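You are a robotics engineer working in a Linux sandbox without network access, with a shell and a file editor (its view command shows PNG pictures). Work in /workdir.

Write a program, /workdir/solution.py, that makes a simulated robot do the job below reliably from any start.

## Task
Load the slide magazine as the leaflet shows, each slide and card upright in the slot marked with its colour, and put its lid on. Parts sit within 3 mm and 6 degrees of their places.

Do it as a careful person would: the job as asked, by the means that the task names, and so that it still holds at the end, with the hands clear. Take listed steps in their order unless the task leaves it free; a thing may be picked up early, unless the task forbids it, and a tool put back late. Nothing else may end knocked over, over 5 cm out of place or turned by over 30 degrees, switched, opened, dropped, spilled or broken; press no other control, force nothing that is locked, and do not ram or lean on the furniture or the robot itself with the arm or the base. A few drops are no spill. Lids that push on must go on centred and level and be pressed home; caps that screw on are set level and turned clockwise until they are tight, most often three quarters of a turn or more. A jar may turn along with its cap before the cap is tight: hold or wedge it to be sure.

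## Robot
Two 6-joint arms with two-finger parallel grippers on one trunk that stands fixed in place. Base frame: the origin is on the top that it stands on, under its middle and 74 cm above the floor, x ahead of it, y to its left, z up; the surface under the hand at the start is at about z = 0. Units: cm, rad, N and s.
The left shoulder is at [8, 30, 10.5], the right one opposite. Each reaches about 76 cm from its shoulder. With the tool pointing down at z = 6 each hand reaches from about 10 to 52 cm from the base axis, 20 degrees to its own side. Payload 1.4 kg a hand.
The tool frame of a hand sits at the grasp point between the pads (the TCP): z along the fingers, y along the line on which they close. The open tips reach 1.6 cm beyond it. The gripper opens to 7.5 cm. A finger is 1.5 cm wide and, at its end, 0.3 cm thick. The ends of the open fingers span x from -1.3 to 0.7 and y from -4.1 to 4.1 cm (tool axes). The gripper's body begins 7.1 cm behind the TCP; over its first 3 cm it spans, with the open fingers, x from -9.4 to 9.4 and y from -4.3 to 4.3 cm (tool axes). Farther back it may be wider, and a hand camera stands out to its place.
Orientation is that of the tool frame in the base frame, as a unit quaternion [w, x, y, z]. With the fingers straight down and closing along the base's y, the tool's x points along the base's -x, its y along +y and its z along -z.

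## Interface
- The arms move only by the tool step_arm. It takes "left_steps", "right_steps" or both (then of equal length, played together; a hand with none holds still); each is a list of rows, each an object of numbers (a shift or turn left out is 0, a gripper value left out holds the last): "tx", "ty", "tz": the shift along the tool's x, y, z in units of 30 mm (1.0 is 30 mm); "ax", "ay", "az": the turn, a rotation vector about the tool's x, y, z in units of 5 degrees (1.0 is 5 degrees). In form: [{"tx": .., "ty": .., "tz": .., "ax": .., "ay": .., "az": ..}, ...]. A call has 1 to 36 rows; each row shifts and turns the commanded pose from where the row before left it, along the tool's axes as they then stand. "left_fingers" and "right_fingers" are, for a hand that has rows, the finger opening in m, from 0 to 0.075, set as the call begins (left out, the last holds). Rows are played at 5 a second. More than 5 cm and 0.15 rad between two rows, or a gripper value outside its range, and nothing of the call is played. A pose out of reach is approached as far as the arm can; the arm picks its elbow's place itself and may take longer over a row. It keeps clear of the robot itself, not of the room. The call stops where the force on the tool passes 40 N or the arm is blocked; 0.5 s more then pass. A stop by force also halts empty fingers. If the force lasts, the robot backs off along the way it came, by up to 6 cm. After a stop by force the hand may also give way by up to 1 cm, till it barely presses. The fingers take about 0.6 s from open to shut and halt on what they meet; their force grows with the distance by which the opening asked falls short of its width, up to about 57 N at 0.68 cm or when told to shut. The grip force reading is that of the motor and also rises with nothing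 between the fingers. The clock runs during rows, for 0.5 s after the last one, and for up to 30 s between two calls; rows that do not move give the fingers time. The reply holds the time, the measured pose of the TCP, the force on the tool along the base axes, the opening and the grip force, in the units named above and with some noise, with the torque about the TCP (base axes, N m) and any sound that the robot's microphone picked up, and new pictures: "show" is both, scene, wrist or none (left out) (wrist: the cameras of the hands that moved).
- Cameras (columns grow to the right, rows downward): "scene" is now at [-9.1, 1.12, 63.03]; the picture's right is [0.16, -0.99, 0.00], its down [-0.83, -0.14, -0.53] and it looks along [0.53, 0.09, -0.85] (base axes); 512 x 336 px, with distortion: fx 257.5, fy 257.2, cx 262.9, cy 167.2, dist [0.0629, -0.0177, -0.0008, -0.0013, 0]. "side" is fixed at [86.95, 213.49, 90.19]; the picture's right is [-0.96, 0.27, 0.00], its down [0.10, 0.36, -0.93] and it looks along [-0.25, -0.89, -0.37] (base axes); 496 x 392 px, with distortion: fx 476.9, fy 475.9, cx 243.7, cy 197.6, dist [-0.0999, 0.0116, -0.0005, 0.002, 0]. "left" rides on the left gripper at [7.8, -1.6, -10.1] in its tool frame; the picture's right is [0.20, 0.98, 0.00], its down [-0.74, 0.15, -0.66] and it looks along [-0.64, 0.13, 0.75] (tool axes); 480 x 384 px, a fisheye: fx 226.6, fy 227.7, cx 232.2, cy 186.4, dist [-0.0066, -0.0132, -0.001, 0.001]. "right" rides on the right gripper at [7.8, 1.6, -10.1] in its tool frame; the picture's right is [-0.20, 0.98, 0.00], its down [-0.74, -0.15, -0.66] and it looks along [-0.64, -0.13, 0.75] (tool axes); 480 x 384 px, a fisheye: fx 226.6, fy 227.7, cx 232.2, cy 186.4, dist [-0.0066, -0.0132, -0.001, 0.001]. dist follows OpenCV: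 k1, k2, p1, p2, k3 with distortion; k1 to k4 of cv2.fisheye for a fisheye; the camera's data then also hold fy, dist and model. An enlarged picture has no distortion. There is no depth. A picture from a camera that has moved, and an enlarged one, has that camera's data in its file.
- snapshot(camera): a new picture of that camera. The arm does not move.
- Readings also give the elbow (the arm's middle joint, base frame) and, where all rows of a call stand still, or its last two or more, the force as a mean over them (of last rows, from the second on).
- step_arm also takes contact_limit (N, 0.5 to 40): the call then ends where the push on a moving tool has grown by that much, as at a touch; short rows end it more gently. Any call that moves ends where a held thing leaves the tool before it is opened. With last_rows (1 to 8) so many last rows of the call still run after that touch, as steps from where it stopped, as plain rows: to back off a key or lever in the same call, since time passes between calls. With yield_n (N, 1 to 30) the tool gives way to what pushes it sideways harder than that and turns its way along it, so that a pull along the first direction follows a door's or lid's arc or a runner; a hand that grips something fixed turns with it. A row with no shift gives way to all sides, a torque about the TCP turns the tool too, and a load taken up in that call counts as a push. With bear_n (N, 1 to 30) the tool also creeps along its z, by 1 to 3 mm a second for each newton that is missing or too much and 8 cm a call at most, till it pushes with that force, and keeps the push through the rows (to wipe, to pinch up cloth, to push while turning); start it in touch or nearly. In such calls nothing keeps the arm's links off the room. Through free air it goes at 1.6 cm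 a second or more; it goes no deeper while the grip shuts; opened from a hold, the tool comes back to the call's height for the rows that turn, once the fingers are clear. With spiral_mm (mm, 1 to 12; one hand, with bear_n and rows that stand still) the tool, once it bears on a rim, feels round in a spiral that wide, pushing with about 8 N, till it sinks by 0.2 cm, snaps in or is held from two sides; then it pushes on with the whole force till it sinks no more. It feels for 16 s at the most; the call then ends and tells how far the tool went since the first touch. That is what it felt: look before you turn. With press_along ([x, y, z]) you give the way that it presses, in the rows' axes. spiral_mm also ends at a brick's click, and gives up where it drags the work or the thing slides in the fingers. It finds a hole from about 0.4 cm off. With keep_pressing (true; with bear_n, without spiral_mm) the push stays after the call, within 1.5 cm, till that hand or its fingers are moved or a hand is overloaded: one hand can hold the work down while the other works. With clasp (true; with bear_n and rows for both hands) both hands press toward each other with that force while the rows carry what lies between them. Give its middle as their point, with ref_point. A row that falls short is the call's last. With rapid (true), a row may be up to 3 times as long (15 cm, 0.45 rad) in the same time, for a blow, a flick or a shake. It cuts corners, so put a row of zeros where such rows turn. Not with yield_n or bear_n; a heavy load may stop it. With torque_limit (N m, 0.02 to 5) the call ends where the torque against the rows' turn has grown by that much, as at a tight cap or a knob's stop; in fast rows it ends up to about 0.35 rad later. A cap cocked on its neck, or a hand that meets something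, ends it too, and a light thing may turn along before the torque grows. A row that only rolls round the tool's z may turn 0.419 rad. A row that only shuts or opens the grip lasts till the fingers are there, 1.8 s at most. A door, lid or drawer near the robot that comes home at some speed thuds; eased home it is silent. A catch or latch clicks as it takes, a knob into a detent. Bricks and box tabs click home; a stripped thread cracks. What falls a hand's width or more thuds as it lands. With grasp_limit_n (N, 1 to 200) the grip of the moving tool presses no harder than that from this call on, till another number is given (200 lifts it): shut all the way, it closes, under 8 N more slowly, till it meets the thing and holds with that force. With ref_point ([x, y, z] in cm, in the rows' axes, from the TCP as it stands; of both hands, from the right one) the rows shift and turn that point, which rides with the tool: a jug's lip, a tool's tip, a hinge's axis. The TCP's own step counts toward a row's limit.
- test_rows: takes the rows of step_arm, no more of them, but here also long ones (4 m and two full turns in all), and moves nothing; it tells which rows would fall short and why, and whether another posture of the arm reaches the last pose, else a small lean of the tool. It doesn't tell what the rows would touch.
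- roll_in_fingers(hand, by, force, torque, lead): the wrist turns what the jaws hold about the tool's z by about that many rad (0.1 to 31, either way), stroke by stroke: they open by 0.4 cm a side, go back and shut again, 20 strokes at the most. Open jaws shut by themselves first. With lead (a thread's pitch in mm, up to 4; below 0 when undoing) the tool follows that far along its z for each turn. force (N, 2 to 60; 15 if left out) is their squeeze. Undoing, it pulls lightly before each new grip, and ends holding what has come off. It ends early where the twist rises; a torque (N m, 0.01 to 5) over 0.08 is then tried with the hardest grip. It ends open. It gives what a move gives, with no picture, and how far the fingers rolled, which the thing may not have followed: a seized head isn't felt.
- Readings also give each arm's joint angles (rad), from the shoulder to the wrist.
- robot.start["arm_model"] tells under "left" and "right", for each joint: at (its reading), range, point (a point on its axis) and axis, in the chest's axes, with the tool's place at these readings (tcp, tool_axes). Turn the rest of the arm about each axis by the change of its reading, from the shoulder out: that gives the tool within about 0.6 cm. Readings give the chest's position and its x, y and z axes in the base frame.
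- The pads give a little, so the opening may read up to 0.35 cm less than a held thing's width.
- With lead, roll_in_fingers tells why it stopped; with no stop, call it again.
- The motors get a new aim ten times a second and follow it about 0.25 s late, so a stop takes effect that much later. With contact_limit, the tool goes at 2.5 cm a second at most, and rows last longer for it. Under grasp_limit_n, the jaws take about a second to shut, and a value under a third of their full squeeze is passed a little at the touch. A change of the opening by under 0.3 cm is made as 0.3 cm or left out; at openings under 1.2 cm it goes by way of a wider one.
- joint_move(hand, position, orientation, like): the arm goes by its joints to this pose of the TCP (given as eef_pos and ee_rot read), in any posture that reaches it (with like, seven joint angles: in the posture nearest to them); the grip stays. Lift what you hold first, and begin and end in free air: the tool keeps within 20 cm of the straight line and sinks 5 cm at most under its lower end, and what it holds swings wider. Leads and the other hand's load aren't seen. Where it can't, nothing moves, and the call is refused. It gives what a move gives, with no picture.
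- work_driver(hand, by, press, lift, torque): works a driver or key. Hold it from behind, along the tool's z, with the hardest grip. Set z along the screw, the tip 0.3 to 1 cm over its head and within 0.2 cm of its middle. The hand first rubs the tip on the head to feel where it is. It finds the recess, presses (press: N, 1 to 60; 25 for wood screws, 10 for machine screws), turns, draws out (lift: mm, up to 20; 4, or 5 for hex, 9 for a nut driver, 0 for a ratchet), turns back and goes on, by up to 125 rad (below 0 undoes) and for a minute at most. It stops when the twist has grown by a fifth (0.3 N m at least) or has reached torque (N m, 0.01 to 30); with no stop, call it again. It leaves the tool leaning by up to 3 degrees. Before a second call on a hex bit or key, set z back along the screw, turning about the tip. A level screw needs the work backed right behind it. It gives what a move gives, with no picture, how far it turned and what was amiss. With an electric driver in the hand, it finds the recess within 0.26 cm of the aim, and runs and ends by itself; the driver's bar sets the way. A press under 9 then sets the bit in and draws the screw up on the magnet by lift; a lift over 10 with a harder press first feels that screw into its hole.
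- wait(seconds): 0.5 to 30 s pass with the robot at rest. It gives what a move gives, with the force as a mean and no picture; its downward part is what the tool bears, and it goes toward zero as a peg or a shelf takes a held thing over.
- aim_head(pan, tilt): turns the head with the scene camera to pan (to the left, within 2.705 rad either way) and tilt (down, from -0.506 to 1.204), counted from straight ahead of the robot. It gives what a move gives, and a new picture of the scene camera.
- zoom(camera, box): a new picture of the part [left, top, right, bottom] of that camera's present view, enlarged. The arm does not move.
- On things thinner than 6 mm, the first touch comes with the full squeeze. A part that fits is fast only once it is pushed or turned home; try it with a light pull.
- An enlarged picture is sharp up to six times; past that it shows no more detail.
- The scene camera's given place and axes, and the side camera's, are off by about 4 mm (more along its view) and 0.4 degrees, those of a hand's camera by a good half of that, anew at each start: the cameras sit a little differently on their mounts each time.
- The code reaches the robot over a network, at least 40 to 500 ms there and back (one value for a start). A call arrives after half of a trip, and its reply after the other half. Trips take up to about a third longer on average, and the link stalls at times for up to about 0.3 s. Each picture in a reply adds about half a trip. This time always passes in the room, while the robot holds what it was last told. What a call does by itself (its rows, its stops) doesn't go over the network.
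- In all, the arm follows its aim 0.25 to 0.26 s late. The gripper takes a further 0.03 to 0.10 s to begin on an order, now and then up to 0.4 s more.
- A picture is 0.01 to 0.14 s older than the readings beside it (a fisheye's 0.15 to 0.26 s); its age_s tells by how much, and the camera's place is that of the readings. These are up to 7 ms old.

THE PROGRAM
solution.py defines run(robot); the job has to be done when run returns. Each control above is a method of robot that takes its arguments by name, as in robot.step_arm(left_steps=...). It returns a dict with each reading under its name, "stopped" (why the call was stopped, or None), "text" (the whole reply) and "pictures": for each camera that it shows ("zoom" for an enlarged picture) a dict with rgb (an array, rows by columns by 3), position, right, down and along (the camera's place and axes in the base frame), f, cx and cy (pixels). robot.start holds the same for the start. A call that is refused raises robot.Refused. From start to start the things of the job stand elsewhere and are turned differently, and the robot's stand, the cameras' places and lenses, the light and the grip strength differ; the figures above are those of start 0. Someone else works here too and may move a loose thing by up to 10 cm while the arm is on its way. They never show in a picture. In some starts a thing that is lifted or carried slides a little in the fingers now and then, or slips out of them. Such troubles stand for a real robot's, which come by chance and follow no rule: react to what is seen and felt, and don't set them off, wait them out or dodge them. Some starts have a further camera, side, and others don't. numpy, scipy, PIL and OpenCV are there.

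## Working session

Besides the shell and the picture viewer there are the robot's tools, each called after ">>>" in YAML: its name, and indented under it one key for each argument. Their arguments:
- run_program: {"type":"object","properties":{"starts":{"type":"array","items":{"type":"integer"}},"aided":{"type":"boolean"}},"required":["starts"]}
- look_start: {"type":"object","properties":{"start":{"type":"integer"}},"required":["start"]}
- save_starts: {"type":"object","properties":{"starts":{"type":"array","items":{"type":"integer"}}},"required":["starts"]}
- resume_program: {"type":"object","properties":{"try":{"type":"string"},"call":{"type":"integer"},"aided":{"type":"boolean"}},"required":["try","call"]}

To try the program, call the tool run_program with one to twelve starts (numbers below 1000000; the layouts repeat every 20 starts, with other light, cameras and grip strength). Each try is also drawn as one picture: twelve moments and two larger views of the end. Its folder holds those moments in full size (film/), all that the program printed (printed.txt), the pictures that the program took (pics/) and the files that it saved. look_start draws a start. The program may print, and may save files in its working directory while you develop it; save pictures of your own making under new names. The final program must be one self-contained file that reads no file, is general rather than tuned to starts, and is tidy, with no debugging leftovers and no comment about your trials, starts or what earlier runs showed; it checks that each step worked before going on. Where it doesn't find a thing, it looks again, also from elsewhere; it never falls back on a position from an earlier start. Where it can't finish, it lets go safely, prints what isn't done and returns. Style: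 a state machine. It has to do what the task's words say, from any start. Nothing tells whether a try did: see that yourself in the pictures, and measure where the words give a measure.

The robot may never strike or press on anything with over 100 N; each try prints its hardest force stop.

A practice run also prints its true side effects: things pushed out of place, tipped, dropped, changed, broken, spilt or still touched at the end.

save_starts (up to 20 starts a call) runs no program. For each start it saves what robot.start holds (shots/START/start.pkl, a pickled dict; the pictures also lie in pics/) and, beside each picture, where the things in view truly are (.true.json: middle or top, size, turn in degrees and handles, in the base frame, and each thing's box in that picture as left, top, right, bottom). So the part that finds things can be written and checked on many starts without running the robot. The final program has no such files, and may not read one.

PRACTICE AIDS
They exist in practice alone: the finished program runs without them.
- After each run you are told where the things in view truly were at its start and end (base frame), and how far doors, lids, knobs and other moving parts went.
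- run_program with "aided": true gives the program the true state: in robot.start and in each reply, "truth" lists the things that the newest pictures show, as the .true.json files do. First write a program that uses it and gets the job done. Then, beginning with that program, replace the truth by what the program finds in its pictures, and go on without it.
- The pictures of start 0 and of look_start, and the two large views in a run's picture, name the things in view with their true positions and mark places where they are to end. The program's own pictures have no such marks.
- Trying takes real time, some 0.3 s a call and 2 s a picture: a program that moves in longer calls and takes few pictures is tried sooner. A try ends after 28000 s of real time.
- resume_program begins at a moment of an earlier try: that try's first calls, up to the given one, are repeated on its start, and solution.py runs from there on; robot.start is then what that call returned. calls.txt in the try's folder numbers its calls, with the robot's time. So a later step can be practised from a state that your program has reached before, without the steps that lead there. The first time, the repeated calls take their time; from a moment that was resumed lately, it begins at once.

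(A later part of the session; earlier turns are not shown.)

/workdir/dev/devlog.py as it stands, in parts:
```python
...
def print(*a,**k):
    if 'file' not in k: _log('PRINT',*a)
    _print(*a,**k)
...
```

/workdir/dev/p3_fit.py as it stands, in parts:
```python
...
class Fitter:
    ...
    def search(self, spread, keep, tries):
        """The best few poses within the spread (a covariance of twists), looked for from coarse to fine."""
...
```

```bash
cd /workdir/runs/030_start2613; sed -n 1,400p log.txt | cut -c1-215 | awk '/SURVEY/{f=1} f' | head -150
```

```text
[4 4s] SURVEY 
[5 5s]     route 0.0s len 0.99/0.99 floor [ 1.8 11.1] 1.8 things 8.8
[7 10s]     route 0.0s len 1.04/1.04 floor [ 2.5 11.1] 2.5 things 8.3
[20 44s] IDENTIFY 
[22 48s]   #1   rack     s=0.75 c=0.75 n=329 d=[-0.    0.01  0.56 -0.09  0.11  0.  ] sd=[1.38 1.4  0.72] x2=1
[23 48s]   #2   rack     s=0.74 c=0.94 n=326 d=[-0.03  0.24  0.08  0.    0.06 -0.  ] sd=[1.29 1.32 0.2 ] x2=0
[23 48s]     colours [10, 12, 13, 9, 6, 7, 3, 0, 4, 11, 5, 2, 1, 8] 0.35 [2, 2, 2, 2, 2, 2, 2, 2, 2, 2, 2, 2, 2, 2]
[23 48s] CHOOSE 
[23 48s] TUNE right brown op=7.5
[23 48s]     route 0.0s len 2.09/2.09 floor [11.1  2.5] 2.5 things 2.5
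[25 58s]   #3   magazine s=0.85 c=0.85 n=189 d=[-0.86 -3.11  0.75 -4.56  3.61 -0.92] sd=[1.73 2.25 1.  ] x2=6
[25 58s]   #4 W magazine s=0.85 c=0.85 n=189 d=[-0.86 -3.11  0.75 -4.56  3.62 -0.92] sd=[2.11 2.55 1.  ] x2=6
[25 58s]     route 0.0s len 0.29/0.29 floor [3.3 3.9] 3.3 things 3.3
[27 62s]   #5   magazine s=0.82 c=0.97 n=180 d=[-0.19 -0.13  0.11 -0.36  0.15 -0.13] sd=[0.13 0.15 0.12] x2=4
[27 62s]   #6 W magazine s=0.82 c=0.97 n=180 d=[-0.2  -0.13  0.11 -0.35  0.17 -0.14] sd=[1.21 1.21 0.12] x2=1
[27 62s] CHOOSE right brown op=2.39
[27 62s] APPROACH right brown op=2.39 grip=[  0.47   0.     3.15 177.27   0.   -31.26] cost=0.53 q=[ 1.16  0.45  1.5   0.84  1.55 -0.04]
[27 62s]     route 0.0s len 1.88/1.88 floor [4.  0.4] 0.4 things 2.7
[29 69s]     creep [-0.03  0.13  0.04]
[29 69s]   #7   rack     s=0.41 c=0.72 n=162 d=[ 0.15 -1.38  0.34 -0.53 -0.16 -1.88] sd=[0.71 1.35 0.49] x2=9
[29 69s]   #8 W rack     s=0.43 c=0.76 n=163 d=[ 0.   -1.3   0.24  0.78 -0.05 -1.54] sd=[1.4  1.81 0.49] x2=2
[29 69s]   #9   brown    s=0.64 c=0.79 n=32 d=[-0.09 -0.03  0.01  0.08 -0.04 -0.06] sd=[0.17 0.07 0.08] x2=0
[29 69s] CHOOSE right brown op=2.39
[29 69s] APPROACH right brown op=2.39 grip=[  0.47   0.     3.15 177.27   0.   -31.26] cost=0.53 q=[ 1.18  0.46  1.48  0.85  1.57 -0.01]
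[29 69s]     route 0.0s len 0.08/0.08 floor [0.3 0.4] 0.3 things 2.3
[31 75s]   #10   rack     s=0.52 c=0.73 n=202 d=[-0.08 -0.16 -0.08  0.17 -0.21  1.36] sd=[0.11 0.17 0.08] x2=10
[31 75s]   #11 W rack     s=0.54 c=0.74 n=202 d=[-0.1  -0.19 -0.1   0.12 -0.16  1.55] sd=[1.2  1.21 0.08] x2=2
[31 75s]   #12   brown    s=0.50 c=0.74 n=34 d=[ 0.03  0.11  0.01 -0.17 -0.    0.31] sd=[0.07 0.06 0.06] x2=4
[32 81s] GRASP right brown op=2.39
[33 81s]   #13   rack     s=0.43 c=0.81 n=144 d=[ 0.04 -0.06 -0.08  0.06  0.09  0.1 ] sd=[0.11 0.13 0.08] x2=2
[33 81s]   #14 W rack     s=0.45 c=0.81 n=145 d=[ 0.02 -0.06 -0.11 -0.    0.11  0.12] sd=[1.21 1.21 0.08] x2=3
[33 81s]   #15   brown    s=0.41 c=0.73 n=30 d=[-0.01 -0.02 -0.    0.03 -0.   -0.04] sd=[0.07 0.06 0.05] x2=0
[33 81s] PRINT Trouble: the brown slide isn't where it was
[33 81s] RECOVER right brown op=2.39
[34 87s]     route 0.0s len 1.48/1.48 floor [ 0.4 11.1] 0.4 things 2.6
[35 93s] SEARCH right brown op=2.39
[36 93s]   #16   magazine s=0.84 c=0.94 n=225 d=[-0.58 -0.18  0.04 -0.05  0.03 -0.99] sd=[0.33 0.36 0.08] x2=7
[36 93s]   #17 W magazine s=0.84 c=0.94 n=225 d=[-0.58 -0.18  0.04 -0.05  0.01 -1.02] sd=[1.24 1.25 0.08] x2=1
[37 93s]   #18   rack     s=0.74 c=0.92 n=336 d=[ 0.01  0.    0.   -0.08  0.03  0.01] sd=[0.04 0.05 0.06] x2=0
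[37 93s]   #19 W rack     s=0.74 c=0.92 n=336 d=[ 0.01  0.    0.   -0.08  0.02  0.01] sd=[1.2  1.2  0.06] x2=0
[38 93s]   #20   rack     s=0.76 c=0.94 n=332 d=[ 0.07 -0.01 -0.   -0.04 -0.03 -0.08] sd=[0.11 0.12 0.06] x2=1
[38 93s]   #21 W rack     s=0.76 c=0.94 n=332 d=[ 0.08 -0.02  0.   -0.04 -0.03 -0.09] sd=[1.2  1.21 0.06] x2=0
[39 93s]   #22   lid      s=0.62 c=0.98 n=138 d=[ 0.2   0.48  0.04 -0.1   0.06 -0.14] sd=[1.24 1.25 0.07] x2=1
[39 93s]   #23 W lid      s=0.62 c=0.98 n=138 d=[ 0.2   0.48  0.04 -0.1   0.06 -0.14] sd=[1.73 1.73 0.07] x2=1
[39 93s] CHOOSE right brown op=2.39
[39 93s] APPROACH right brown op=2.39 grip=[  0.85   0.     3.13 171.67   0.   -54.13] cost=0.71 q=[ 1.17  0.23  1.88  0.42  1.55 -0.02]
[39 93s]     route 0.0s len 1.46/1.46 floor [11.   0.5] 0.5 things 2.7
[41 112s]   #24   rack     s=0.58 c=0.80 n=233 d=[-0.08  0.07 -0.01  0.01  0.16 -0.13] sd=[0.22 0.17 0.19] x2=1
[41 112s]   #25 W rack     s=0.58 c=0.80 n=234 d=[-0.1   0.07 -0.02 -0.02  0.16 -0.11] sd=[1.22 1.21 0.19] x2=1
[41 112s]   #26   brown    s=0.63 c=0.77 n=35 d=[ 0.27  0.01 -0.01  0.76  0.02  0.07] sd=[0.33 0.1  0.06] x2=1
[42 119s] GRASP right brown op=2.39
[43 119s]   #27   rack     s=0.56 c=0.75 n=175 d=[ 0.06 -0.07 -0.    0.14  0.07 -0.06] sd=[0.11 0.13 0.09] x2=1
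[43 119s]   #28 W rack     s=0.56 c=0.75 n=175 d=[ 0.07 -0.07  0.    0.13  0.06 -0.06] sd=[1.21 1.21 0.09] x2=0
[43 119s]   #29   brown    s=0.61 c=0.71 n=28 d=[ 0.   -0.02 -0.01  0.12 -0.11 -0.07] sd=[0.11 0.06 0.06] x2=0
[44 124s]     nudge [0.05 0.16 0.31 0.47 0.02 0.07] -> [0.03 0.04 0.09 0.1  0.06 0.26] [ 0  3  3  1 -1 -4] lag [  4  18  17 -18   9 -13] [  4  21   3  19   6 -12] [-0.4, -1.0, 1.4]
[47 130s]   #30   brown    s=0.76 c=0.81 n=24 d=[-0.04 -0.04 -0.06 -0.08  0.48 -0.2 ] sd=[0.12 0.05 0.1 ] x2=2
[47 130s]   #31 W brown    s=0.78 c=0.81 n=24 d=[-0.13 -0.03 -0.14 -0.03  0.76 -0.14] sd=[0.42 0.05 0.37] x2=1
[47 130s] CARRY right brown op=0.21 off=[ -9.53 -20.97   6.05   0.87   0.09  70.61]
[47 130s]     route 0.1s len 2.09/2.04 floor [-0.4  0.2] -0.4 things 2.1
[49 135s]   #32   brown    s=0.83 c=0.80 n=24 d=[-0.01 -0.02 -0.01  0.06  0.04 -0.09] sd=[0.07 0.03 0.06] x2=1
[49 135s]   #33 W brown    s=0.83 c=0.81 n=24 d=[-0.07 -0.01 -0.07  0.06 -0.42 -0.06] sd=[0.41 0.03 0.36] x2=0
[50 135s]   #34   magazine s=0.80 c=0.97 n=162 d=[0.07 0.1  0.1  0.13 0.12 0.04] sd=[0.15 0.18 0.08] x2=4
[50 135s]   #35 W magazine s=0.80 c=0.97 n=162 d=[0.07 0.1  0.11 0.11 0.12 0.05] sd=[1.21 1.21 0.08] x2=2
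[50 135s] ALIGN right brown op=0.21 off=[ 0.01 -0.55  6.41  0.97 -0.14  0.01]
[52 141s]   #36   brown    s=0.76 c=0.78 n=24 d=[-0.   -0.01 -0.01  0.04  0.02 -0.07] sd=[0.06 0.03 0.06] x2=0
[52 141s]   #37 W brown    s=0.76 c=0.77 n=24 d=[-0.05 -0.   -0.05  0.04 -0.29 -0.06] sd=[0.41 0.03 0.36] x2=0
[53 141s]   #38   magazine s=0.79 c=0.96 n=149 d=[-0.08 -0.04  0.08 -0.19 -0.01 -0.13] sd=[0.11 0.12 0.06] x2=3
[53 141s]   #39 W magazine s=0.79 c=0.96 n=149 d=[-0.08 -0.04  0.08 -0.19  0.   -0.14] sd=[1.2  1.21 0.06] x2=2
[54 145s]     nudge [-0.06  0.23  0.09  0.49 -0.17 -0.02] -> [-0.09  0.06 -0.02  0.13  0.22  0.41] [-13  -4   5  -4  -9 -17] lag [  1 -12  17 -14  10   2] [ -7  -2   2  -4 -11 -12] [-0.7, -0.7, -0.4]
[55 146s]     nudge [-0.09  0.06 -0.02  0.13  0.22  0.41] -> [ 0.01 -0.06 -0.02 -0.17  0.26  0.38] [-6  0  0  1 -1 -7] lag [ -7  -2   2  -4 -11 -12] [-6 -2  2 -5 -5 -9] [-1.1, -1.2, -0.8]
[55 146s] INSERT right brown op=0.21 off=[-0.02 -0.07  2.45 -1.4  -0.36  0.38]
[56 149s]     dip 0.63 [-0.   -0.13  2.45 -1.4  -0.36  0.38] -> [ 0.08  0.05  1.75  0.62 -0.48  0.41] [ 0 38  2 -4 -4 -1] lag [-6 -2  2 -5 -5 -9] [-4 11  1 -1 -1 -4] [-13  13] [-0.6, 0.0, -0.1]
[57 151s]     nudge [-0.08 -0.04  0.5  -0.61  0.5   0.41] -> [-0.11 -0.04  0.11 -1.29  0.51 -0.52] [ 0 25 -1  0  0 20] lag [-4 11  1 -1 -1 -4] [-4 13  2 -1 15 21] [-0.7, -0.8, 1.4]
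[58 154s]     nudge [-0.11 -0.04  0.35 -1.29  0.51 -0.52] -> [-0.01 -0.01  0.14 -0.25  0.41  0.07] [ -2 -25  26 -28   3 -15] lag [-4 13  2 -1 15 21] [-10 -16  21 -24   3 -11] [-1.9, 1.8, 1.5]
[59 154s]   #40   brown    s=0.73 c=0.76 n=16 d=[-0.   -0.01 -0.01  0.01 -0.01 -0.03] sd=[0.06 0.03 0.06] x2=0
[59 154s]   #41 W brown    s=0.75 c=0.75 n=16 d=[-0.02 -0.01 -0.06 -0.01 -0.68 -0.02] sd=[0.41 0.03 0.36] x2=0
[60 154s]   #42   magazine s=0.80 c=0.96 n=150 d=[ 0.06 -0.    0.05 -0.13 -0.01  0.26] sd=[0.11 0.11 0.05] x2=2
[60 154s]   #43 W magazine s=0.80 c=0.96 n=150 d=[ 0.07 -0.    0.05 -0.13 -0.02  0.26] sd=[1.2  1.21 0.05] x2=1
[60 154s] RELEASE right brown op=0.21 off=[-0.08 -0.04  1.17  0.39 -0.43 -0.11]
[62 160s] INSPECT right brown op=0.99 off=[0. 0. 0. 0. 0. 0.]
[62 160s]     route 0.0s len 0.14/0.14 floor [2.2 1.3] 1.3 things 1.3
[64 161s]     creep [0.05 0.21 0.06]
[64 161s]   #44   magazine s=0.79 c=0.94 n=151 d=[-0.12 -0.2   0.13 -0.33  0.01 -0.21] sd=[0.11 0.12 0.05] x2=8
[64 161s]   #45 W magazine s=0.79 c=0.94 n=151 d=[-0.12 -0.2   0.12 -0.32 -0.01 -0.21] sd=[1.21 1.21 0.05] x2=6
[65 161s]   #46   brown    s=0.71 c=0.83 n=22 d=[-0.    0.02 -0.01 -0.33 -0.29 -0.14] sd=[0.08 0.06 0.05] x2=0
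[65 161s]   #47 W brown    s=0.71 c=0.83 n=22 d=[ 0.    0.02 -0.01 -0.28 -0.39 -0.18] sd=[0.17 0.21 0.6 ] x2=0
[65 161s] CHOOSE right brown op=0.99 off=[-0.01  0.01 -0.   -0.31 -0.23 -0.11] DONE
[65 161s] APPROACH right grey op=0.99 grip=[  0.85   0.     3.13 171.67   0.   -54.13] cost=1.01 q=[ 1.05  0.72  1.1   0.72  1.48 -0.12]
[65 161s]     route 0.9s len 3.40/2.48 floor [1.4 1.7] 1.4 things 1.4
[67 172s]   #48   rack     s=0.62 c=0.77 n=219 d=[-0.04  0.28 -0.27  0.47  0.    0.07] sd=[0.16 0.19 0.15] x2=8
[67 172s]   #49 W rack     s=0.63 c=0.77 n=219 d=[-0.05  0.28 -0.28  0.42  0.    0.07] sd=[1.21 1.22 0.15] x2=7
[67 172s]   #50   grey     s=0.82 c=0.78 n=28 d=[ 0.03 -0.02  0.    0.41  0.08  0.12] sd=[0.17 0.05 0.04] x2=0
[68 178s] GRASP right grey op=2.39
[69 178s]   #51   rack     s=0.63 c=0.72 n=127 d=[-0.06 -0.11  0.09  0.21  0.31  0.02] sd=[0.11 0.12 0.08] x2=4
[69 178s]   #52 W rack     s=0.63 c=0.72 n=127 d=[-0.07 -0.11  0.08  0.19  0.31  0.02] sd=[1.2  1.21 0.08] x2=3
[69 178s]   #53   grey     s=0.67 c=0.63 n=25 d=[-0.02 -0.    0.03  0.08  0.04  0.07] sd=[0.09 0.04 0.04] x2=1
[70 183s]     nudge [-0.14 -0.62 -0.37 -0.81  0.19  0.07] -> [ 0.04 -0.12 -0.32  0.68  0.    0.27] [ -2  -2  13 -35 -15   1] lag [  4   1 -16 -10  10  -5] [  5   4 -23  -5  -5  12] [2.1, 3.9, 0.6]
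[71 184s]     nudge [ 0.04 -0.12 -0.32  0.68  0.    0.27] -> [ 0.08 -0.13 -0.06  1.15  0.05 -0.12] [-2 -8  6 -6 -1  7] lag [  5   4 -23  -5  -5  12] [  4 -11 -16 -11  -4  15] [2.4, 4.9, 0.4]
[72 186s]     nudge [ 0.08 -0.13 -0.06  1.15  0.05 -0.12] -> [-0.2  -0.07 -0.46  1.41  0.5   0.74] [  0  -2  20 -17 -16  -7] lag [  4 -11 -16 -11  -4  15] [  3  -5 -30   1  -3  -8] [1.3, 4.7, 0.8]
[75 191s]   #54   grey     s=0.77 c=0.80 n=22 d=[-0.02  0.01  0.    0.04  0.21 -0.03] sd=[0.12 0.03 0.1 ] x2=0
[75 191s]   #55 W grey     s=0.77 c=0.80 n=22 d=[ 0.    0.    0.03  0.03  0.49 -0.04] sd=[0.42 0.03 0.37] x2=0
[75 191s] CARRY right grey op=0.23 off=[-19.43 -29.23   6.94  -0.55   0.18  71.55]
[75 191s]     route 0.6s len 3.09/2.54 floor [0.5 0.2] 0.2 things 1.7
[77 200s]   #56   grey     s=0.61 c=0.75 n=22 d=[-0.01  0.   -0.    0.02  0.07 -0.07] sd=[0.07 0.03 0.06] x2=0
[77 200s]   #57 W grey     s=0.61 c=0.75 n=22 d=[-0.02  0.   -0.    0.01  0.19 -0.07] sd=[0.41 0.03 0.36] x2=0
[78 200s]   #58   magazine s=0.78 c=0.97 n=160 d=[0.09 0.11 0.02 0.15 0.04 0.09] sd=[0.13 0.15 0.06] x2=2
[78 200s]   #59 W magazine s=0.78 c=0.97 n=160 d=[0.09 0.12 0.03 0.14 0.04 0.09] sd=[1.21 1.21 0.06] x2=1
[78 200s] ALIGN right grey op=0.23 off=[-0.07  0.04  6.69  0.7  -0.74 -0.41]
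[80 205s]   #60   grey     s=0.33 c=0.63 n=22 d=[ 0.01  0.01  0.   -0.    0.02  0.05] sd=[0.06 0.03 0.05] x2=0
[80 205s]   #61 W grey     s=0.52 c=0.65 n=21 d=[ 0.16  0.01  0.08  0.04 -1.14  0.05] sd=[0.41 0.03 0.35] x2=0
[81 205s]   #62   magazine s=0.79 c=0.97 n=150 d=[-0.05 -0.03 -0.05  0.14 -0.03 -0.29] sd=[0.1  0.11 0.05] x2=2
[81 205s]   #63 W magazine s=0.79 c=0.97 n=150 d=[-0.06 -0.03 -0.05  0.15 -0.03 -0.3 ] sd=[1.2  1.21 0.06] x2=1
[82 211s]     nudge [ 0.2  -0.38  2.49  2.26 -0.58  0.65] -> [ 0.29 -0.31  2.25  1.99 -0.98  0.66] [ 2  9  5 -8  3  3] lag [ -4  49  53 -86 -16   3] [ -5  80  53 -79 -28  20] [-5.6, -4.3, 22.8]
[83 214s]     nudge [ 0.29 -0.31  2.25  1.99 -0.98  0.66] -> [ 0.02 -0.62 -0.09 -0.51 -0.55  0.18] [  4  51  55 -54 -11  15] lag [ -5  80  53 -79 -28  20] [ -6  29  -2 -24 -12   8] [-0.9, 0.1, 1.5]
[84 215s]     nudge [ 0.02 -0.62 -0.09 -0.51 -0.55  0.18] -> [ 0.01 -0.37 -0.1   0.   -0.53  0.06] [ 0  1  0 -8  0  2] lag [ -6  29  -2 -24 -12   8] [ -2   8  -2 -29  -6   2] [-0.9, 1.4, 0.5]
[85 216s]     nudge [ 0.01 -0.37 -0.1   0.   -0.53  0.06] -> [ 0.01  0.   -0.05  0.8  -0.56  0.09] [  0  -2  -1 -12   2   0] lag [ -2   8  -2 -29  -6   2] [ -3   9  -1 -29  -7   3] [-0.5, 1.6, 0.5]
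[85 216s] INSERT right grey op=0.23 off=[ 0.02 -0.08  2.41 -2.33  0.36  0.1 ]
[86 219s]     dip 0.61 [ 0.   -0.18  2.41 -2.33  0.36  0.1 ] -> [ 0.09  0.06  2.04 -1.18  0.22 -0.09] [ 0 17  2  3 -5  4] lag [ -3   9  -1 -29  -7   3] [ -3  31  -2 -12   0  -1] [-13  17] [0.2, -0.4, -0.1]
[87 220s]     dip 0.38 [ 0.09  0.06  2.04 -1.18  0.22 -0.09] -> [ 0.09  0.17  1.93 -0.72  0.26 -0.09] [1 6 0 3 0 1] lag [ -3  31  -2 -12   0  -1] [ -3  31  -3 -11   0  -2] [-13  17] [0.7, -0.4, 2.3]
[88 223s]     nudge [-0.1  -0.17  0.5   0.71 -0.28 -0.09] -> [-0.14 -0.1   0.52  0.81 -0.3   0.06] [-3  0  0 -1  0  0] lag [ -3  31  -3 -11   0  -2] [ -8  45  -2 -29  -1  -2] [-0.6, -1.9, 5.2]
[89 223s]   #64   grey     s=0.40 c=0.71 n=18 d=[ 0.03  0.01  0.02  0.02  0.21 -0.03] sd=[0.16 0.03 0.14] x2=0
[89 223s]   #65 W grey     s=0.65 c=0.71 n=20 d=[ 0.39 -0.01  0.05 -0.01 -7.43  0.05] sd=[0.43 0.03 0.38] x2=2
[90 223s]   #66   magazine s=0.82 c=0.95 n=146 d=[ 0.05  0.01  0.03 -0.13 -0.01  0.37] sd=[0.11 0.11 0.05] x2=1
[90 223s]   #67 W magazine s=0.82 c=0.95 n=146 d=[ 0.06  0.01  0.04 -0.14 -0.01  0.4 ] sd=[1.21 1.21 0.05] x2=1
[91 227s] ALIGN right grey op=0.23 off=[ 0.36  0.55  4.09 -1.18 -7.1  -0.19]
[93 230s]   #68   grey     s=0.60 c=0.62 n=21 d=[-0.01 -0.01 -0.01 -0.01 -0.1   0.06] sd=[0.12 0.03 0.1 ] x2=0
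[93 230s]   #69 W grey     s=0.65 c=0.61 n=20 d=[-0.2  -0.   -0.02 -0.    0.16 -0.04] sd=[0.42 0.03 0.36] x2=0
[94 230s]   #70   magazine s=0.80 c=0.95 n=145 d=[-0.03  0.02  0.08 -0.16 -0.11  0.04] sd=[0.11 0.12 0.06] x2=3
[94 230s]   #71 W magazine s=0.80 c=0.95 n=145 d=[-0.02  0.02  0.09 -0.16 -0.11  0.04] sd=[1.21 1.21 0.06] x2=3
[95 234s]     nudge [-0.12 -0.48  0.06 -0.27  0.8  -0.45] -> [ 0.   -0.35  0.06 -0.07  0.34 -0.04] [ 2 -1  4 -8  9 -6] lag [  3   5   7 -32  23   7] [  0  25   1 -30  25 -15] [0.0, 0.8, 1.3]
[96 236s]     nudge [ 0.   -0.35  0.06 -0.07  0.34 -0.04] -> [-0.   -0.11  0.13  0.38  0.42  0.51] [ -5  -7   1 -12   2 -14] lag [  0  25   1 -30  25 -15] [ -4  15   0 -23   5  -9] [-1.6, 1.6, 1.2]
[97 237s]     nudge [-0.   -0.11  0.13  0.38  0.42  0.51] -> [-0.14  0.01  0.09  1.22  0.53 -0.39] [ 5  1  1  3 -3 28] lag [ -4  15   0 -23   5  -9] [ -8  25   0 -12   8   0] [0.3, 0.0, 0.9]
[98 239s]     nudge [-0.14  0.01  0.09  1.22  0.53 -0.39] -> [-0.1  -0.04  0.05  1.06  0.52 -0.49] [-2  2  0  0  0  0] lag [ -8  25   0 -12   8   0] [-1 32 -1 -9 20  0] [0.9, -0.1, 1.0]
[99 240s]     nudge [-0.1  -0.04  0.05  1.06  0.52 -0.49] -> [-0.16 -0.09 -0.13  0.31  0.32 -0.19] [ 9 14 -1  1  1  0] lag [-1 32 -1 -9 20  0] [  3  30   1 -10  25   0] [1.1, 0.4, 0.2]
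[99 240s] INSERT right grey op=0.23 off=[ 0.17 -0.    2.3  -1.79 -0.63 -0.2 ]
[100 242s]     dip 0.49 [ 0.19 -0.08  2.3  -1.79 -0.63 -0.2 ] -> [ 0.2   0.18  2.02 -0.63 -0.51 -0.17] [ 1 15  2  4 -2  0] lag [  3  30   1 -10  25   0] [  1  28  -1 -13   9   0] [-12  17] [-0.3, -0.5, 0.8]
[101 244s]     dip 0.38 [ 0.2   0.18  2.02 -0.63 -0.51 -0.17] -> [ 0.17  0.22  1.94 -0.45 -0.4  -0.32] [0 5 1 1 1 4] lag [  1  28  -1 -13   9   0] [  1  32  -2 -10   6  -4] [-12  17] [1.4, 0.2, 1.9]
[102 246s]     nudge [-0.18 -0.22  0.5   0.46  0.38 -0.32] -> [-0.17 -0.05  0.33  0.22  0.38  0.12] [ -8   7   1 -13   1 -13] lag [  1  32  -2 -10   6  -4] [ -9  34  -3 -27   5 -13] [-0.9, 0.5, 0.7]
[103 246s]   #72   grey     s=0.69 c=0.62 n=18 d=[-0.01 -0.02 -0.    0.01 -0.05 -0.  ] sd=[0.1  0.03 0.07] x2=0
[103 246s]   #73 W grey     s=0.69 c=0.61 n=17 d=[-0.16 -0.01 -0.02 -0.02  0.13 -0.05] sd=[0.41 0.03 0.36] x2=0
[104 246s]   #74   magazine s=0.78 c=0.95 n=143 d=[ 0.08  0.08 -0.    0.13 -0.04  0.2 ] sd=[0.11 0.11 0.05] x2=1
[104 246s]   #75 W magazine s=0.78 c=0.95 n=143 d=[ 0.09  0.08  0.01  0.14 -0.05  0.19] sd=[1.2  1.21 0.05] x2=0
[105 251s] ALIGN right grey op=0.23 off=[-0.02  0.49  4.05 -0.17 -0.29  0.09]
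[107 253s]   #76   grey     s=0.60 c=0.61 n=21 d=[ 0.   -0.01  0.   -0.03 -0.    0.04] sd=[0.09 0.03 0.06] x2=0
[107 253s]   #77 W grey     s=0.65 c=0.61 n=20 d=[-0.18 -0.   -0.01 -0.02  0.3  -0.05] sd=[0.41 0.03 0.36] x2=0
[108 253s]   #78   magazine s=0.80 c=0.95 n=146 d=[-0.02 -0.07  0.05 -0.07 -0.06 -0.04] sd=[0.1  0.11 0.05] x2=1
[108 253s]   #79 W magazine s=0.80 c=0.95 n=146 d=[-0.02 -0.07  0.05 -0.07 -0.05 -0.04] sd=[1.2  1.21 0.05] x2=1
[109 258s]     nudge [ 0.04 -0.4   0.21  0.33  0.15 -0.22] -> [-0.05 -0.16  0.12  0.66  0.28  0.25] [ -2  -1   3 -15   0 -10] lag [  1  11   4 -29  16   2] [ -7  29   1 -26   7 -16] [-1.0, 0.2, 0.4]
[110 259s]     nudge [-0.05 -0.16  0.12  0.66  0.28  0.25] -> [-0.12 -0.1   0.15  1.25  0.06 -0.53] [14  4 -2 10  2 31] lag [ -7  29   1 -26   7 -16] [ -1  27   3 -20  22  -7] [1.7, 0.3, -0.2]
[111 260s]     nudge [-0.12 -0.1   0.15  1.25  0.06 -0.53] -> [-0.13 -0.21  0.    0.3  -0.04  0.31] [ -5   6   2  -4   1 -19] lag [ -1  27   3 -20  22  -7] [-10  29   1 -31   6 -25] [-0.3, -0.2, 1.0]
```

```bash
cd /workdir/runs/030_start2613; sed -n 60,100p calls.txt | cut -c1-200; sed -n 1,400p log.txt | cut -c1-215 | awk '/^\[111 /{f=1} f' | head -60
```

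```text
60 155.5 s zoom
61 158.7 s step_arm
62 160.2 s step_arm
63 161.2 s step_arm
64 161.4 s zoom
65 163.2 s zoom
66 171.6 s step_arm
67 171.9 s zoom
68 178.1 s step_arm
69 178.3 s zoom
70 183.2 s step_arm
71 184.5 s step_arm
72 185.8 s step_arm
73 188.6 s step_arm
74 191.2 s step_arm
75 191.4 s zoom
76 199.5 s step_arm
77 199.8 s zoom
78 200.9 s zoom
79 205.3 s step_arm
80 205.7 s zoom
81 206.7 s zoom
82 211.0 s step_arm
83 213.5 s step_arm
84 215.1 s step_arm
85 216.4 s step_arm
86 218.6 s step_arm
87 220.2 s step_arm
88 222.7 s step_arm
89 222.9 s zoom
90 224.0 s zoom
91 227.1 s step_arm
92 229.9 s step_arm
93 230.1 s zoom
94 231.2 s zoom
95 234.3 s step_arm
96 235.7 s step_arm
97 237.2 s step_arm
98 238.6 s step_arm
99 240.1 s step_arm
100 242.3 s step_arm
[111 260s]     nudge [-0.12 -0.1   0.15  1.25  0.06 -0.53] -> [-0.13 -0.21  0.    0.3  -0.04  0.31] [ -5   6   2  -4   1 -19] lag [ -1  27   3 -20  22  -7] [-10  29   1 -31   6 -25] [-0.3, -0.2, 1.0]
[112 262s]     nudge [-0.13 -0.21  0.    0.3  -0.04  0.31] -> [ 0.11 -0.24  0.04  0.2  -0.11  0.3 ] [-11  -4   2  -5   3 -14] lag [-10  29   1 -31   6 -25] [-10  12  -1 -28   3 -12] [-1.1, 2.2, 1.0]
[113 263s]     nudge [ 0.11 -0.24  0.04  0.2  -0.11  0.3 ] -> [ 0.   -0.18  0.05  0.23 -0.05  0.54] [ 8  1 -1  0 -1  0] lag [-10  12  -1 -28   3 -12] [  0   8   1 -35   4  -5] [0.3, 1.8, 0.2]
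[113 263s] INSERT right grey op=0.23 off=[ 0.02  0.08  2.49 -1.72 -0.27  0.54]
[114 266s]     dip 0.68 [ 0.03  0.01  2.49 -1.72 -0.27  0.54] -> [ 0.05  0.23  2.18 -0.52 -0.21  0.64] [ 0 16  1  2 -3 -3] lag [  0   8   1 -35   4  -5] [  0  37  -1 -11   7  -2] [-10  17] [1.2, 0.1, 0.8]
[115 266s]   #80   grey     s=0.62 c=0.61 n=21 d=[ 0.   -0.01  0.   -0.02  0.04  0.01] sd=[0.08 0.03 0.06] x2=0
[115 266s]   #81 W grey     s=0.65 c=0.60 n=21 d=[-0.1  -0.   -0.03  0.03 -0.16 -0.05] sd=[0.41 0.03 0.36] x2=0
[116 266s]   #82   magazine s=0.79 c=0.95 n=145 d=[ 0.08  0.11 -0.02  0.2  -0.07  0.16] sd=[0.1  0.11 0.05] x2=2
[116 266s]   #83 W magazine s=0.79 c=0.95 n=145 d=[ 0.09  0.11 -0.02  0.21 -0.08  0.15] sd=[1.2  1.2  0.05] x2=1
[117 270s] ALIGN right grey op=0.23 off=[-0.18  0.63  4.08 -0.5   0.    0.42]
[119 272s]   #84   grey     s=0.60 c=0.60 n=21 d=[-0.   -0.01  0.   -0.02  0.    0.02] sd=[0.07 0.03 0.05] x2=0
[119 272s]   #85 W grey     s=0.66 c=0.60 n=21 d=[-0.13 -0.   -0.03  0.02 -0.19 -0.06] sd=[0.41 0.03 0.35] x2=0
[120 272s]   #86   magazine s=0.81 c=0.95 n=145 d=[-0.05 -0.18  0.08 -0.2  -0.06 -0.06] sd=[0.1  0.11 0.05] x2=5
[120 272s]   #87 W magazine s=0.81 c=0.95 n=145 d=[-0.06 -0.18  0.07 -0.2  -0.06 -0.04] sd=[1.2  1.21 0.05] x2=3
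[121 277s]     nudge [-0.04 -0.37  0.27  0.27  0.22  0.09] -> [-0.12 -0.16  0.14  0.75  0.39  0.2 ] [ -4  -1   5 -14  -1  -2] lag [  3  12   7 -29  -7   7] [ -9  32  -1 -28  -4 -19] [0.4, 0.5, 1.4]
[122 278s]     nudge [-0.12 -0.16  0.14  0.75  0.39  0.2 ] -> [-0.04 -0.13  0.2   1.05  0.03 -0.25] [ 8  2 -1  6  7 15] lag [ -9  32  -1 -28  -4 -19] [  5  32   0 -16  21   9] [0.3, -0.4, 0.5]
[123 280s]     nudge [-0.04 -0.13  0.2   1.05  0.03 -0.25] -> [-0.07 -0.2   0.02  0.24  0.01  0.36] [ -5   8   2  -5   0 -14] lag [  5  32   0 -16  21   9] [ -6  35  -2 -29   7 -17] [-0.7, -0.8, 1.8]
[124 281s]     nudge [-0.07 -0.2   0.02  0.24  0.01  0.36] -> [-0.01 -0.01  0.08  0.42  0.03  0.76] [ -5  -3  -1  -9   2 -15] lag [ -6  35  -2 -29   7 -17] [ -8  11  -1 -31   5 -12] [-2.1, 1.4, 0.8]
[124 281s] INSERT right grey op=0.23 off=[ 0.03 -0.08  2.51 -1.9  -0.36  0.76]
[125 283s]     dip 0.70 [ 0.05 -0.16  2.51 -1.9  -0.36  0.76] -> [ 0.1   0.08  2.16 -0.64 -0.4   0.89] [ 0 16  2  0 -5 -4] lag [ -8  11  -1 -31   5 -12] [ -3  38  -3 -11   9  -1] [-9 17] [-0.9, -0.7, 0.4]
[126 283s]   #88   grey     s=0.62 c=0.61 n=21 d=[-0.   -0.01 -0.    0.02  0.01 -0.02] sd=[0.07 0.03 0.05] x2=0
[126 283s]   #89 W grey     s=0.69 c=0.60 n=20 d=[-0.18 -0.   -0.01 -0.    0.36 -0.05] sd=[0.41 0.03 0.35] x2=0
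[127 283s]   #90   magazine s=0.79 c=0.95 n=144 d=[ 0.01  0.16 -0.04  0.25 -0.06  0.04] sd=[0.1  0.11 0.05] x2=3
[127 283s]   #91 W magazine s=0.79 c=0.95 n=144 d=[ 0.02  0.16 -0.04  0.27 -0.05  0.01] sd=[1.2  1.2  0.05] x2=1
[127 283s] PRINT Trouble: the grey slide doesn't go in
[127 283s] RECOVER right grey op=0.23 off=[ 0.   -0.06  2.22 -0.7  -0.3   0.86]
[128 289s]     route 0.0s len 2.80/2.80 floor [ 1.1 11.1] 1.1 things 2.3
[129 294s] SEARCH right grey op=0.23 off=[-25.25  19.67  39.01  -0.12  32.53   1.09]
[130 294s]   #92   magazine s=0.83 c=0.95 n=223 d=[-0.12 -0.2   0.02 -0.04  0.03 -0.51] sd=[0.11 0.1  0.05] x2=7
[130 294s]   #93 W magazine s=0.83 c=0.95 n=223 d=[-0.12 -0.2   0.02 -0.05  0.04 -0.53] sd=[1.21 1.2  0.05] x2=0
[131 294s]   #94   rack     s=0.74 c=0.92 n=336 d=[ 0.    0.   -0.   -0.09  0.04  0.  ] sd=[0.04 0.04 0.04] x2=0
[131 294s]   #95 W rack     s=0.74 c=0.92 n=336 d=[ 0.01  0.   -0.01 -0.09  0.04  0.  ] sd=[1.2  1.2  0.04] x2=0
[132 294s]   #96   rack     s=0.74 c=0.89 n=289 d=[ 0.11 -0.26 -0.01  0.02 -0.04  0.29] sd=[0.09 0.11 0.04] x2=8
[132 294s]   #97 W rack     s=0.74 c=0.89 n=289 d=[ 0.12 -0.27  0.   -0.03 -0.05  0.29] sd=[1.2  1.21 0.04] x2=0
[133 294s]   #98   lid      s=0.63 c=0.98 n=138 d=[ 0.01  0.01  0.02 -0.06  0.04 -0.02] sd=[0.05 0.06 0.05] x2=0
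[133 294s]   #99 W lid      s=0.63 c=0.98 n=138 d=[ 0.01  0.    0.02 -0.06  0.04 -0.02] sd=[1.2  1.2  0.05] x2=0
[133 294s] CHOOSE right grey op=0.23 off=[-25.32  19.54  38.97  -0.27  32.61   1.38]
[133 294s] Traceback (most recent call last):
  File "solution.py", line 1884, in run
    _D['job']=job;job.run()
                  ~~~~~~~^^
  File "solution.py", line 1514, in run
    state = state()
  File "solution.py", line 1873, in g
    return f(self,*a,**kw)
  File "solution.py", line 1604, in choose
    self.plan = best_plan(self, part, self.plan if held else None, self.troubles < MOST_TROUBLES)
                ~~~~~~~~~^^^^^^^^^^^^^^^^^^^^^^^^^^^^^^^^^^^^^^^^^^^^^^^^^^^^^^^^^^^^^^^^^^^^^^^^
  File "solution.py", line 1480, in best_plan
    ways = [Way(cell, part, arm, grips) for arm in cell.arms for grips in part.grips()]
                                                                          ~~~~~~~~~~^^
  File "solution.py", line 1352, in grips
    if self.holder and self.holder.name == "magazine":
                       ^^^^^^^^^^^^^^^^
AttributeError: 'Arm' object has no attribute 'name'

[133 294s] PRINT f.plan = best_plan(self, part, self.plan if held else None, self.troubles < MOST_TROUBLES)
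                ~~~~~~~~~^^^^^^^^^^^^^^^^^^^^^^^^^^^^^^^^^^^^^^^^^^^^^^^^^^^^^^^^^^^^^^^^^^^^^^^^
  File "solution.py", line 1480, in best_plan
    ways = [Way(cell, part, arm, grips) for arm in cell.arms for grips in part.grips()]
```

View /workdir/v/a.png

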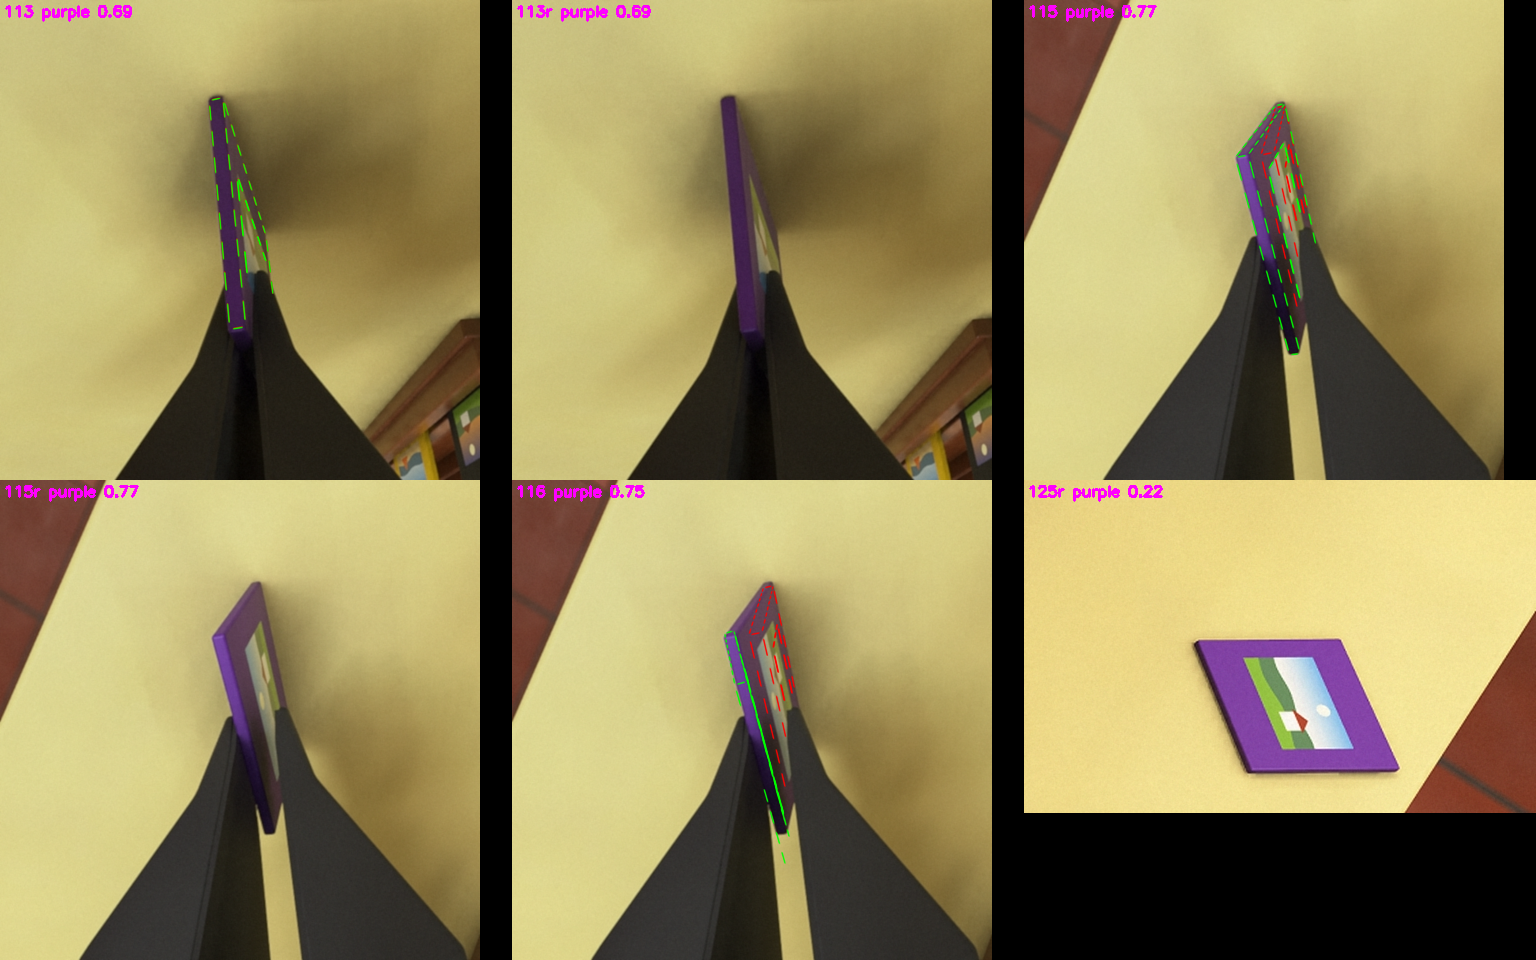

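```bash
cd /workdir/dev; cat > al.py <<'E'
import sys,glob,re,numpy as np
V=lambda s:np.array([float(x) for x in s.split()])
for r in sys.argv[1:]:
  for d in sorted(glob.glob(f'/workdir/runs/{int(r):03d}_start*')):
    A=[];N=[];state='';prev='';first=False;nn=[];tries=0
    for l in open(d+'/log.txt'):
        m=re.match(r'\[(\d+) (\d+)s\] (.*)',l)
        if not m: continue
        t=m[3];w=t.split()[0]
        if w.isupper() and w not in('PRINT',):
            prev,state=state,w
            if w=='ALIGN':
                first=True;nn.append(0)
                if prev=='CARRY' and ' lid ' not in t: A.append(V(re.search(r'off=\[(.*?)\]',t)[1])[:3])
                else: tries+=prev=='INSERT'
        if w=='nudge' and state=='ALIGN':
            nn[-1]+=1
            if first: N.append(V(re.search(r'nudge \[(.*?)\]',t)[1])[:3])
            first=False
    if not A: continue
    A=np.array(A);N=np.array(N)
    print(d.split('/')[-1].ljust(14),'aside',A[:,1].min().round(2),A[:,1].max().round(2),'z',A[:,2].min().round(1),'| miss xy',np.hypot(N[:,0],N[:,1]).max().round(2),'z',N[:,2].min().round(2),N[:,2].max().round(2),'nudges',np.mean(nn).round(1),'retries',tries)
E
python3 al.py 22 23 24 30
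```

```text
022_start0     aside -0.97 0.73 z 6.4 | miss xy 0.51 z -0.61 0.01 nudges 1.6 retries 4
022_start1     aside -0.96 0.65 z 6.4 | miss xy 0.25 z -0.1 0.06 nudges 1.2 retries 0
022_start13    aside -1.07 0.99 z 6.0 | miss xy 0.33 z -0.27 0.15 nudges 1.5 retries 0
022_start3     aside -0.92 0.68 z 6.4 | miss xy 0.46 z -0.49 0.22 nudges 1.6 retries 2
022_start5     aside -1.18 0.69 z 6.4 | miss xy 0.32 z -0.09 0.17 nudges 1.1 retries 1
022_start9     aside -0.94 0.86 z 6.3 | miss xy 0.41 z -0.46 0.17 nudges 1.3 retries 8
023_start106   aside -1.01 0.63 z 6.1 | miss xy 0.35 z -0.57 0.15 nudges 1.5 retries 7
023_start207   aside -0.88 0.6 z 6.3 | miss xy 0.32 z -0.67 0.1 nudges 1.5 retries 7
023_start25    aside -1.41 0.63 z 6.3 | miss xy 0.35 z -0.21 0.05 nudges 1.9 retries 0
023_start310   aside -0.85 0.73 z 5.5 | miss xy 0.31 z -0.32 0.08 nudges 1.7 retries 1
023_start411   aside -0.83 0.7 z 6.3 | miss xy 0.66 z -0.51 0.3 nudges 1.7 retries 4
023_start512   aside -0.87 0.69 z 6.3 | miss xy 0.52 z -0.68 0.14 nudges 0.9 retries 2
023_start614   aside -0.96 0.64 z 6.0 | miss xy 0.77 z -0.86 0.1 nudges 1.8 retries 5
023_start715   aside -1.5 0.93 z 6.2 | miss xy 0.36 z -0.41 0.25 nudges 1.7 retries 3
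023_start816   aside -0.84 0.57 z 6.1 | miss xy 0.54 z -0.38 0.01 nudges 1.6 retries 0
023_start918   aside -0.83 0.79 z 6.4 | miss xy 0.44 z -0.35 0.16 nudges 1.0 retries 5
024_start1002  aside -0.56 0.99 z 6.0 | miss xy 1.78 z -0.44 5.6 nudges 2.9 retries 5
024_start1104  aside -0.92 0.6 z 6.4 | miss xy 0.49 z -0.37 0.1 nudges 1.6 retries 2
024_start1208  aside -0.84 0.72 z 6.0 | miss xy 0.71 z -0.37 -0.07 nudges 1.5 retries 4
024_start1317  aside -0.82 0.86 z 6.5 | miss xy 0.86 z -0.43 0.09 nudges 1.3 retries 3
024_start1427  aside -1.03 0.54 z 6.2 | miss xy 0.56 z -0.58 0.12 nudges 1.1 retries 2
024_start1510  aside -1.08 0.58 z 6.3 | miss xy 0.44 z -0.37 0.17 nudges 2.2 retries 1
024_start1615  aside -0.82 0.97 z 6.2 | miss xy 0.49 z -0.42 0.06 nudges 0.5 retries 0
024_start1700  aside -0.81 0.59 z 6.4 | miss xy 0.26 z -0.4 0.18 nudges 2.0 retries 2
030_start2002  aside -0.73 0.7 z 4.5 | miss xy 0.39 z -0.2 0.15 nudges 1.4 retries 1
030_start2117  aside -0.66 0.73 z 6.4 | miss xy 0.16 z -0.1 0.03 nudges 1.0 retries 0
030_start2209  aside -0.91 0.7 z 6.4 | miss xy 0.33 z -0.46 0.2 nudges 1.8 retries 2
030_start2310  aside -0.93 0.55 z 6.2 | miss xy 0.3 z -0.33 0.1 nudges 1.7 retries 0
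030_start2416  aside -0.82 0.66 z 6.2 | miss xy 0.51 z -0.23 0.1 nudges 1.5 retries 0
030_start2514  aside -1.1 0.67 z 6.1 | miss xy 0.39 z -0.76 0.08 nudges 1.6 retries 2
030_start2613  aside -0.55 0.04 z 6.4 | miss xy 0.49 z 0.06 2.49 nudges 4.0 retries 3
030_start2706  aside -1.04 0.77 z 5.8 | miss xy 0.28 z -0.62 0.17 nudges 1.2 retries 2
030_start2811  aside -0.76 0.59 z 6.3 | miss xy 0.58 z -0.66 -0.03 nudges 0.9 retries 1
030_start2912  aside -0.76 0.63 z 6.1 | miss xy 0.56 z -0.63 0.11 nudges 1.7 retries 6
```

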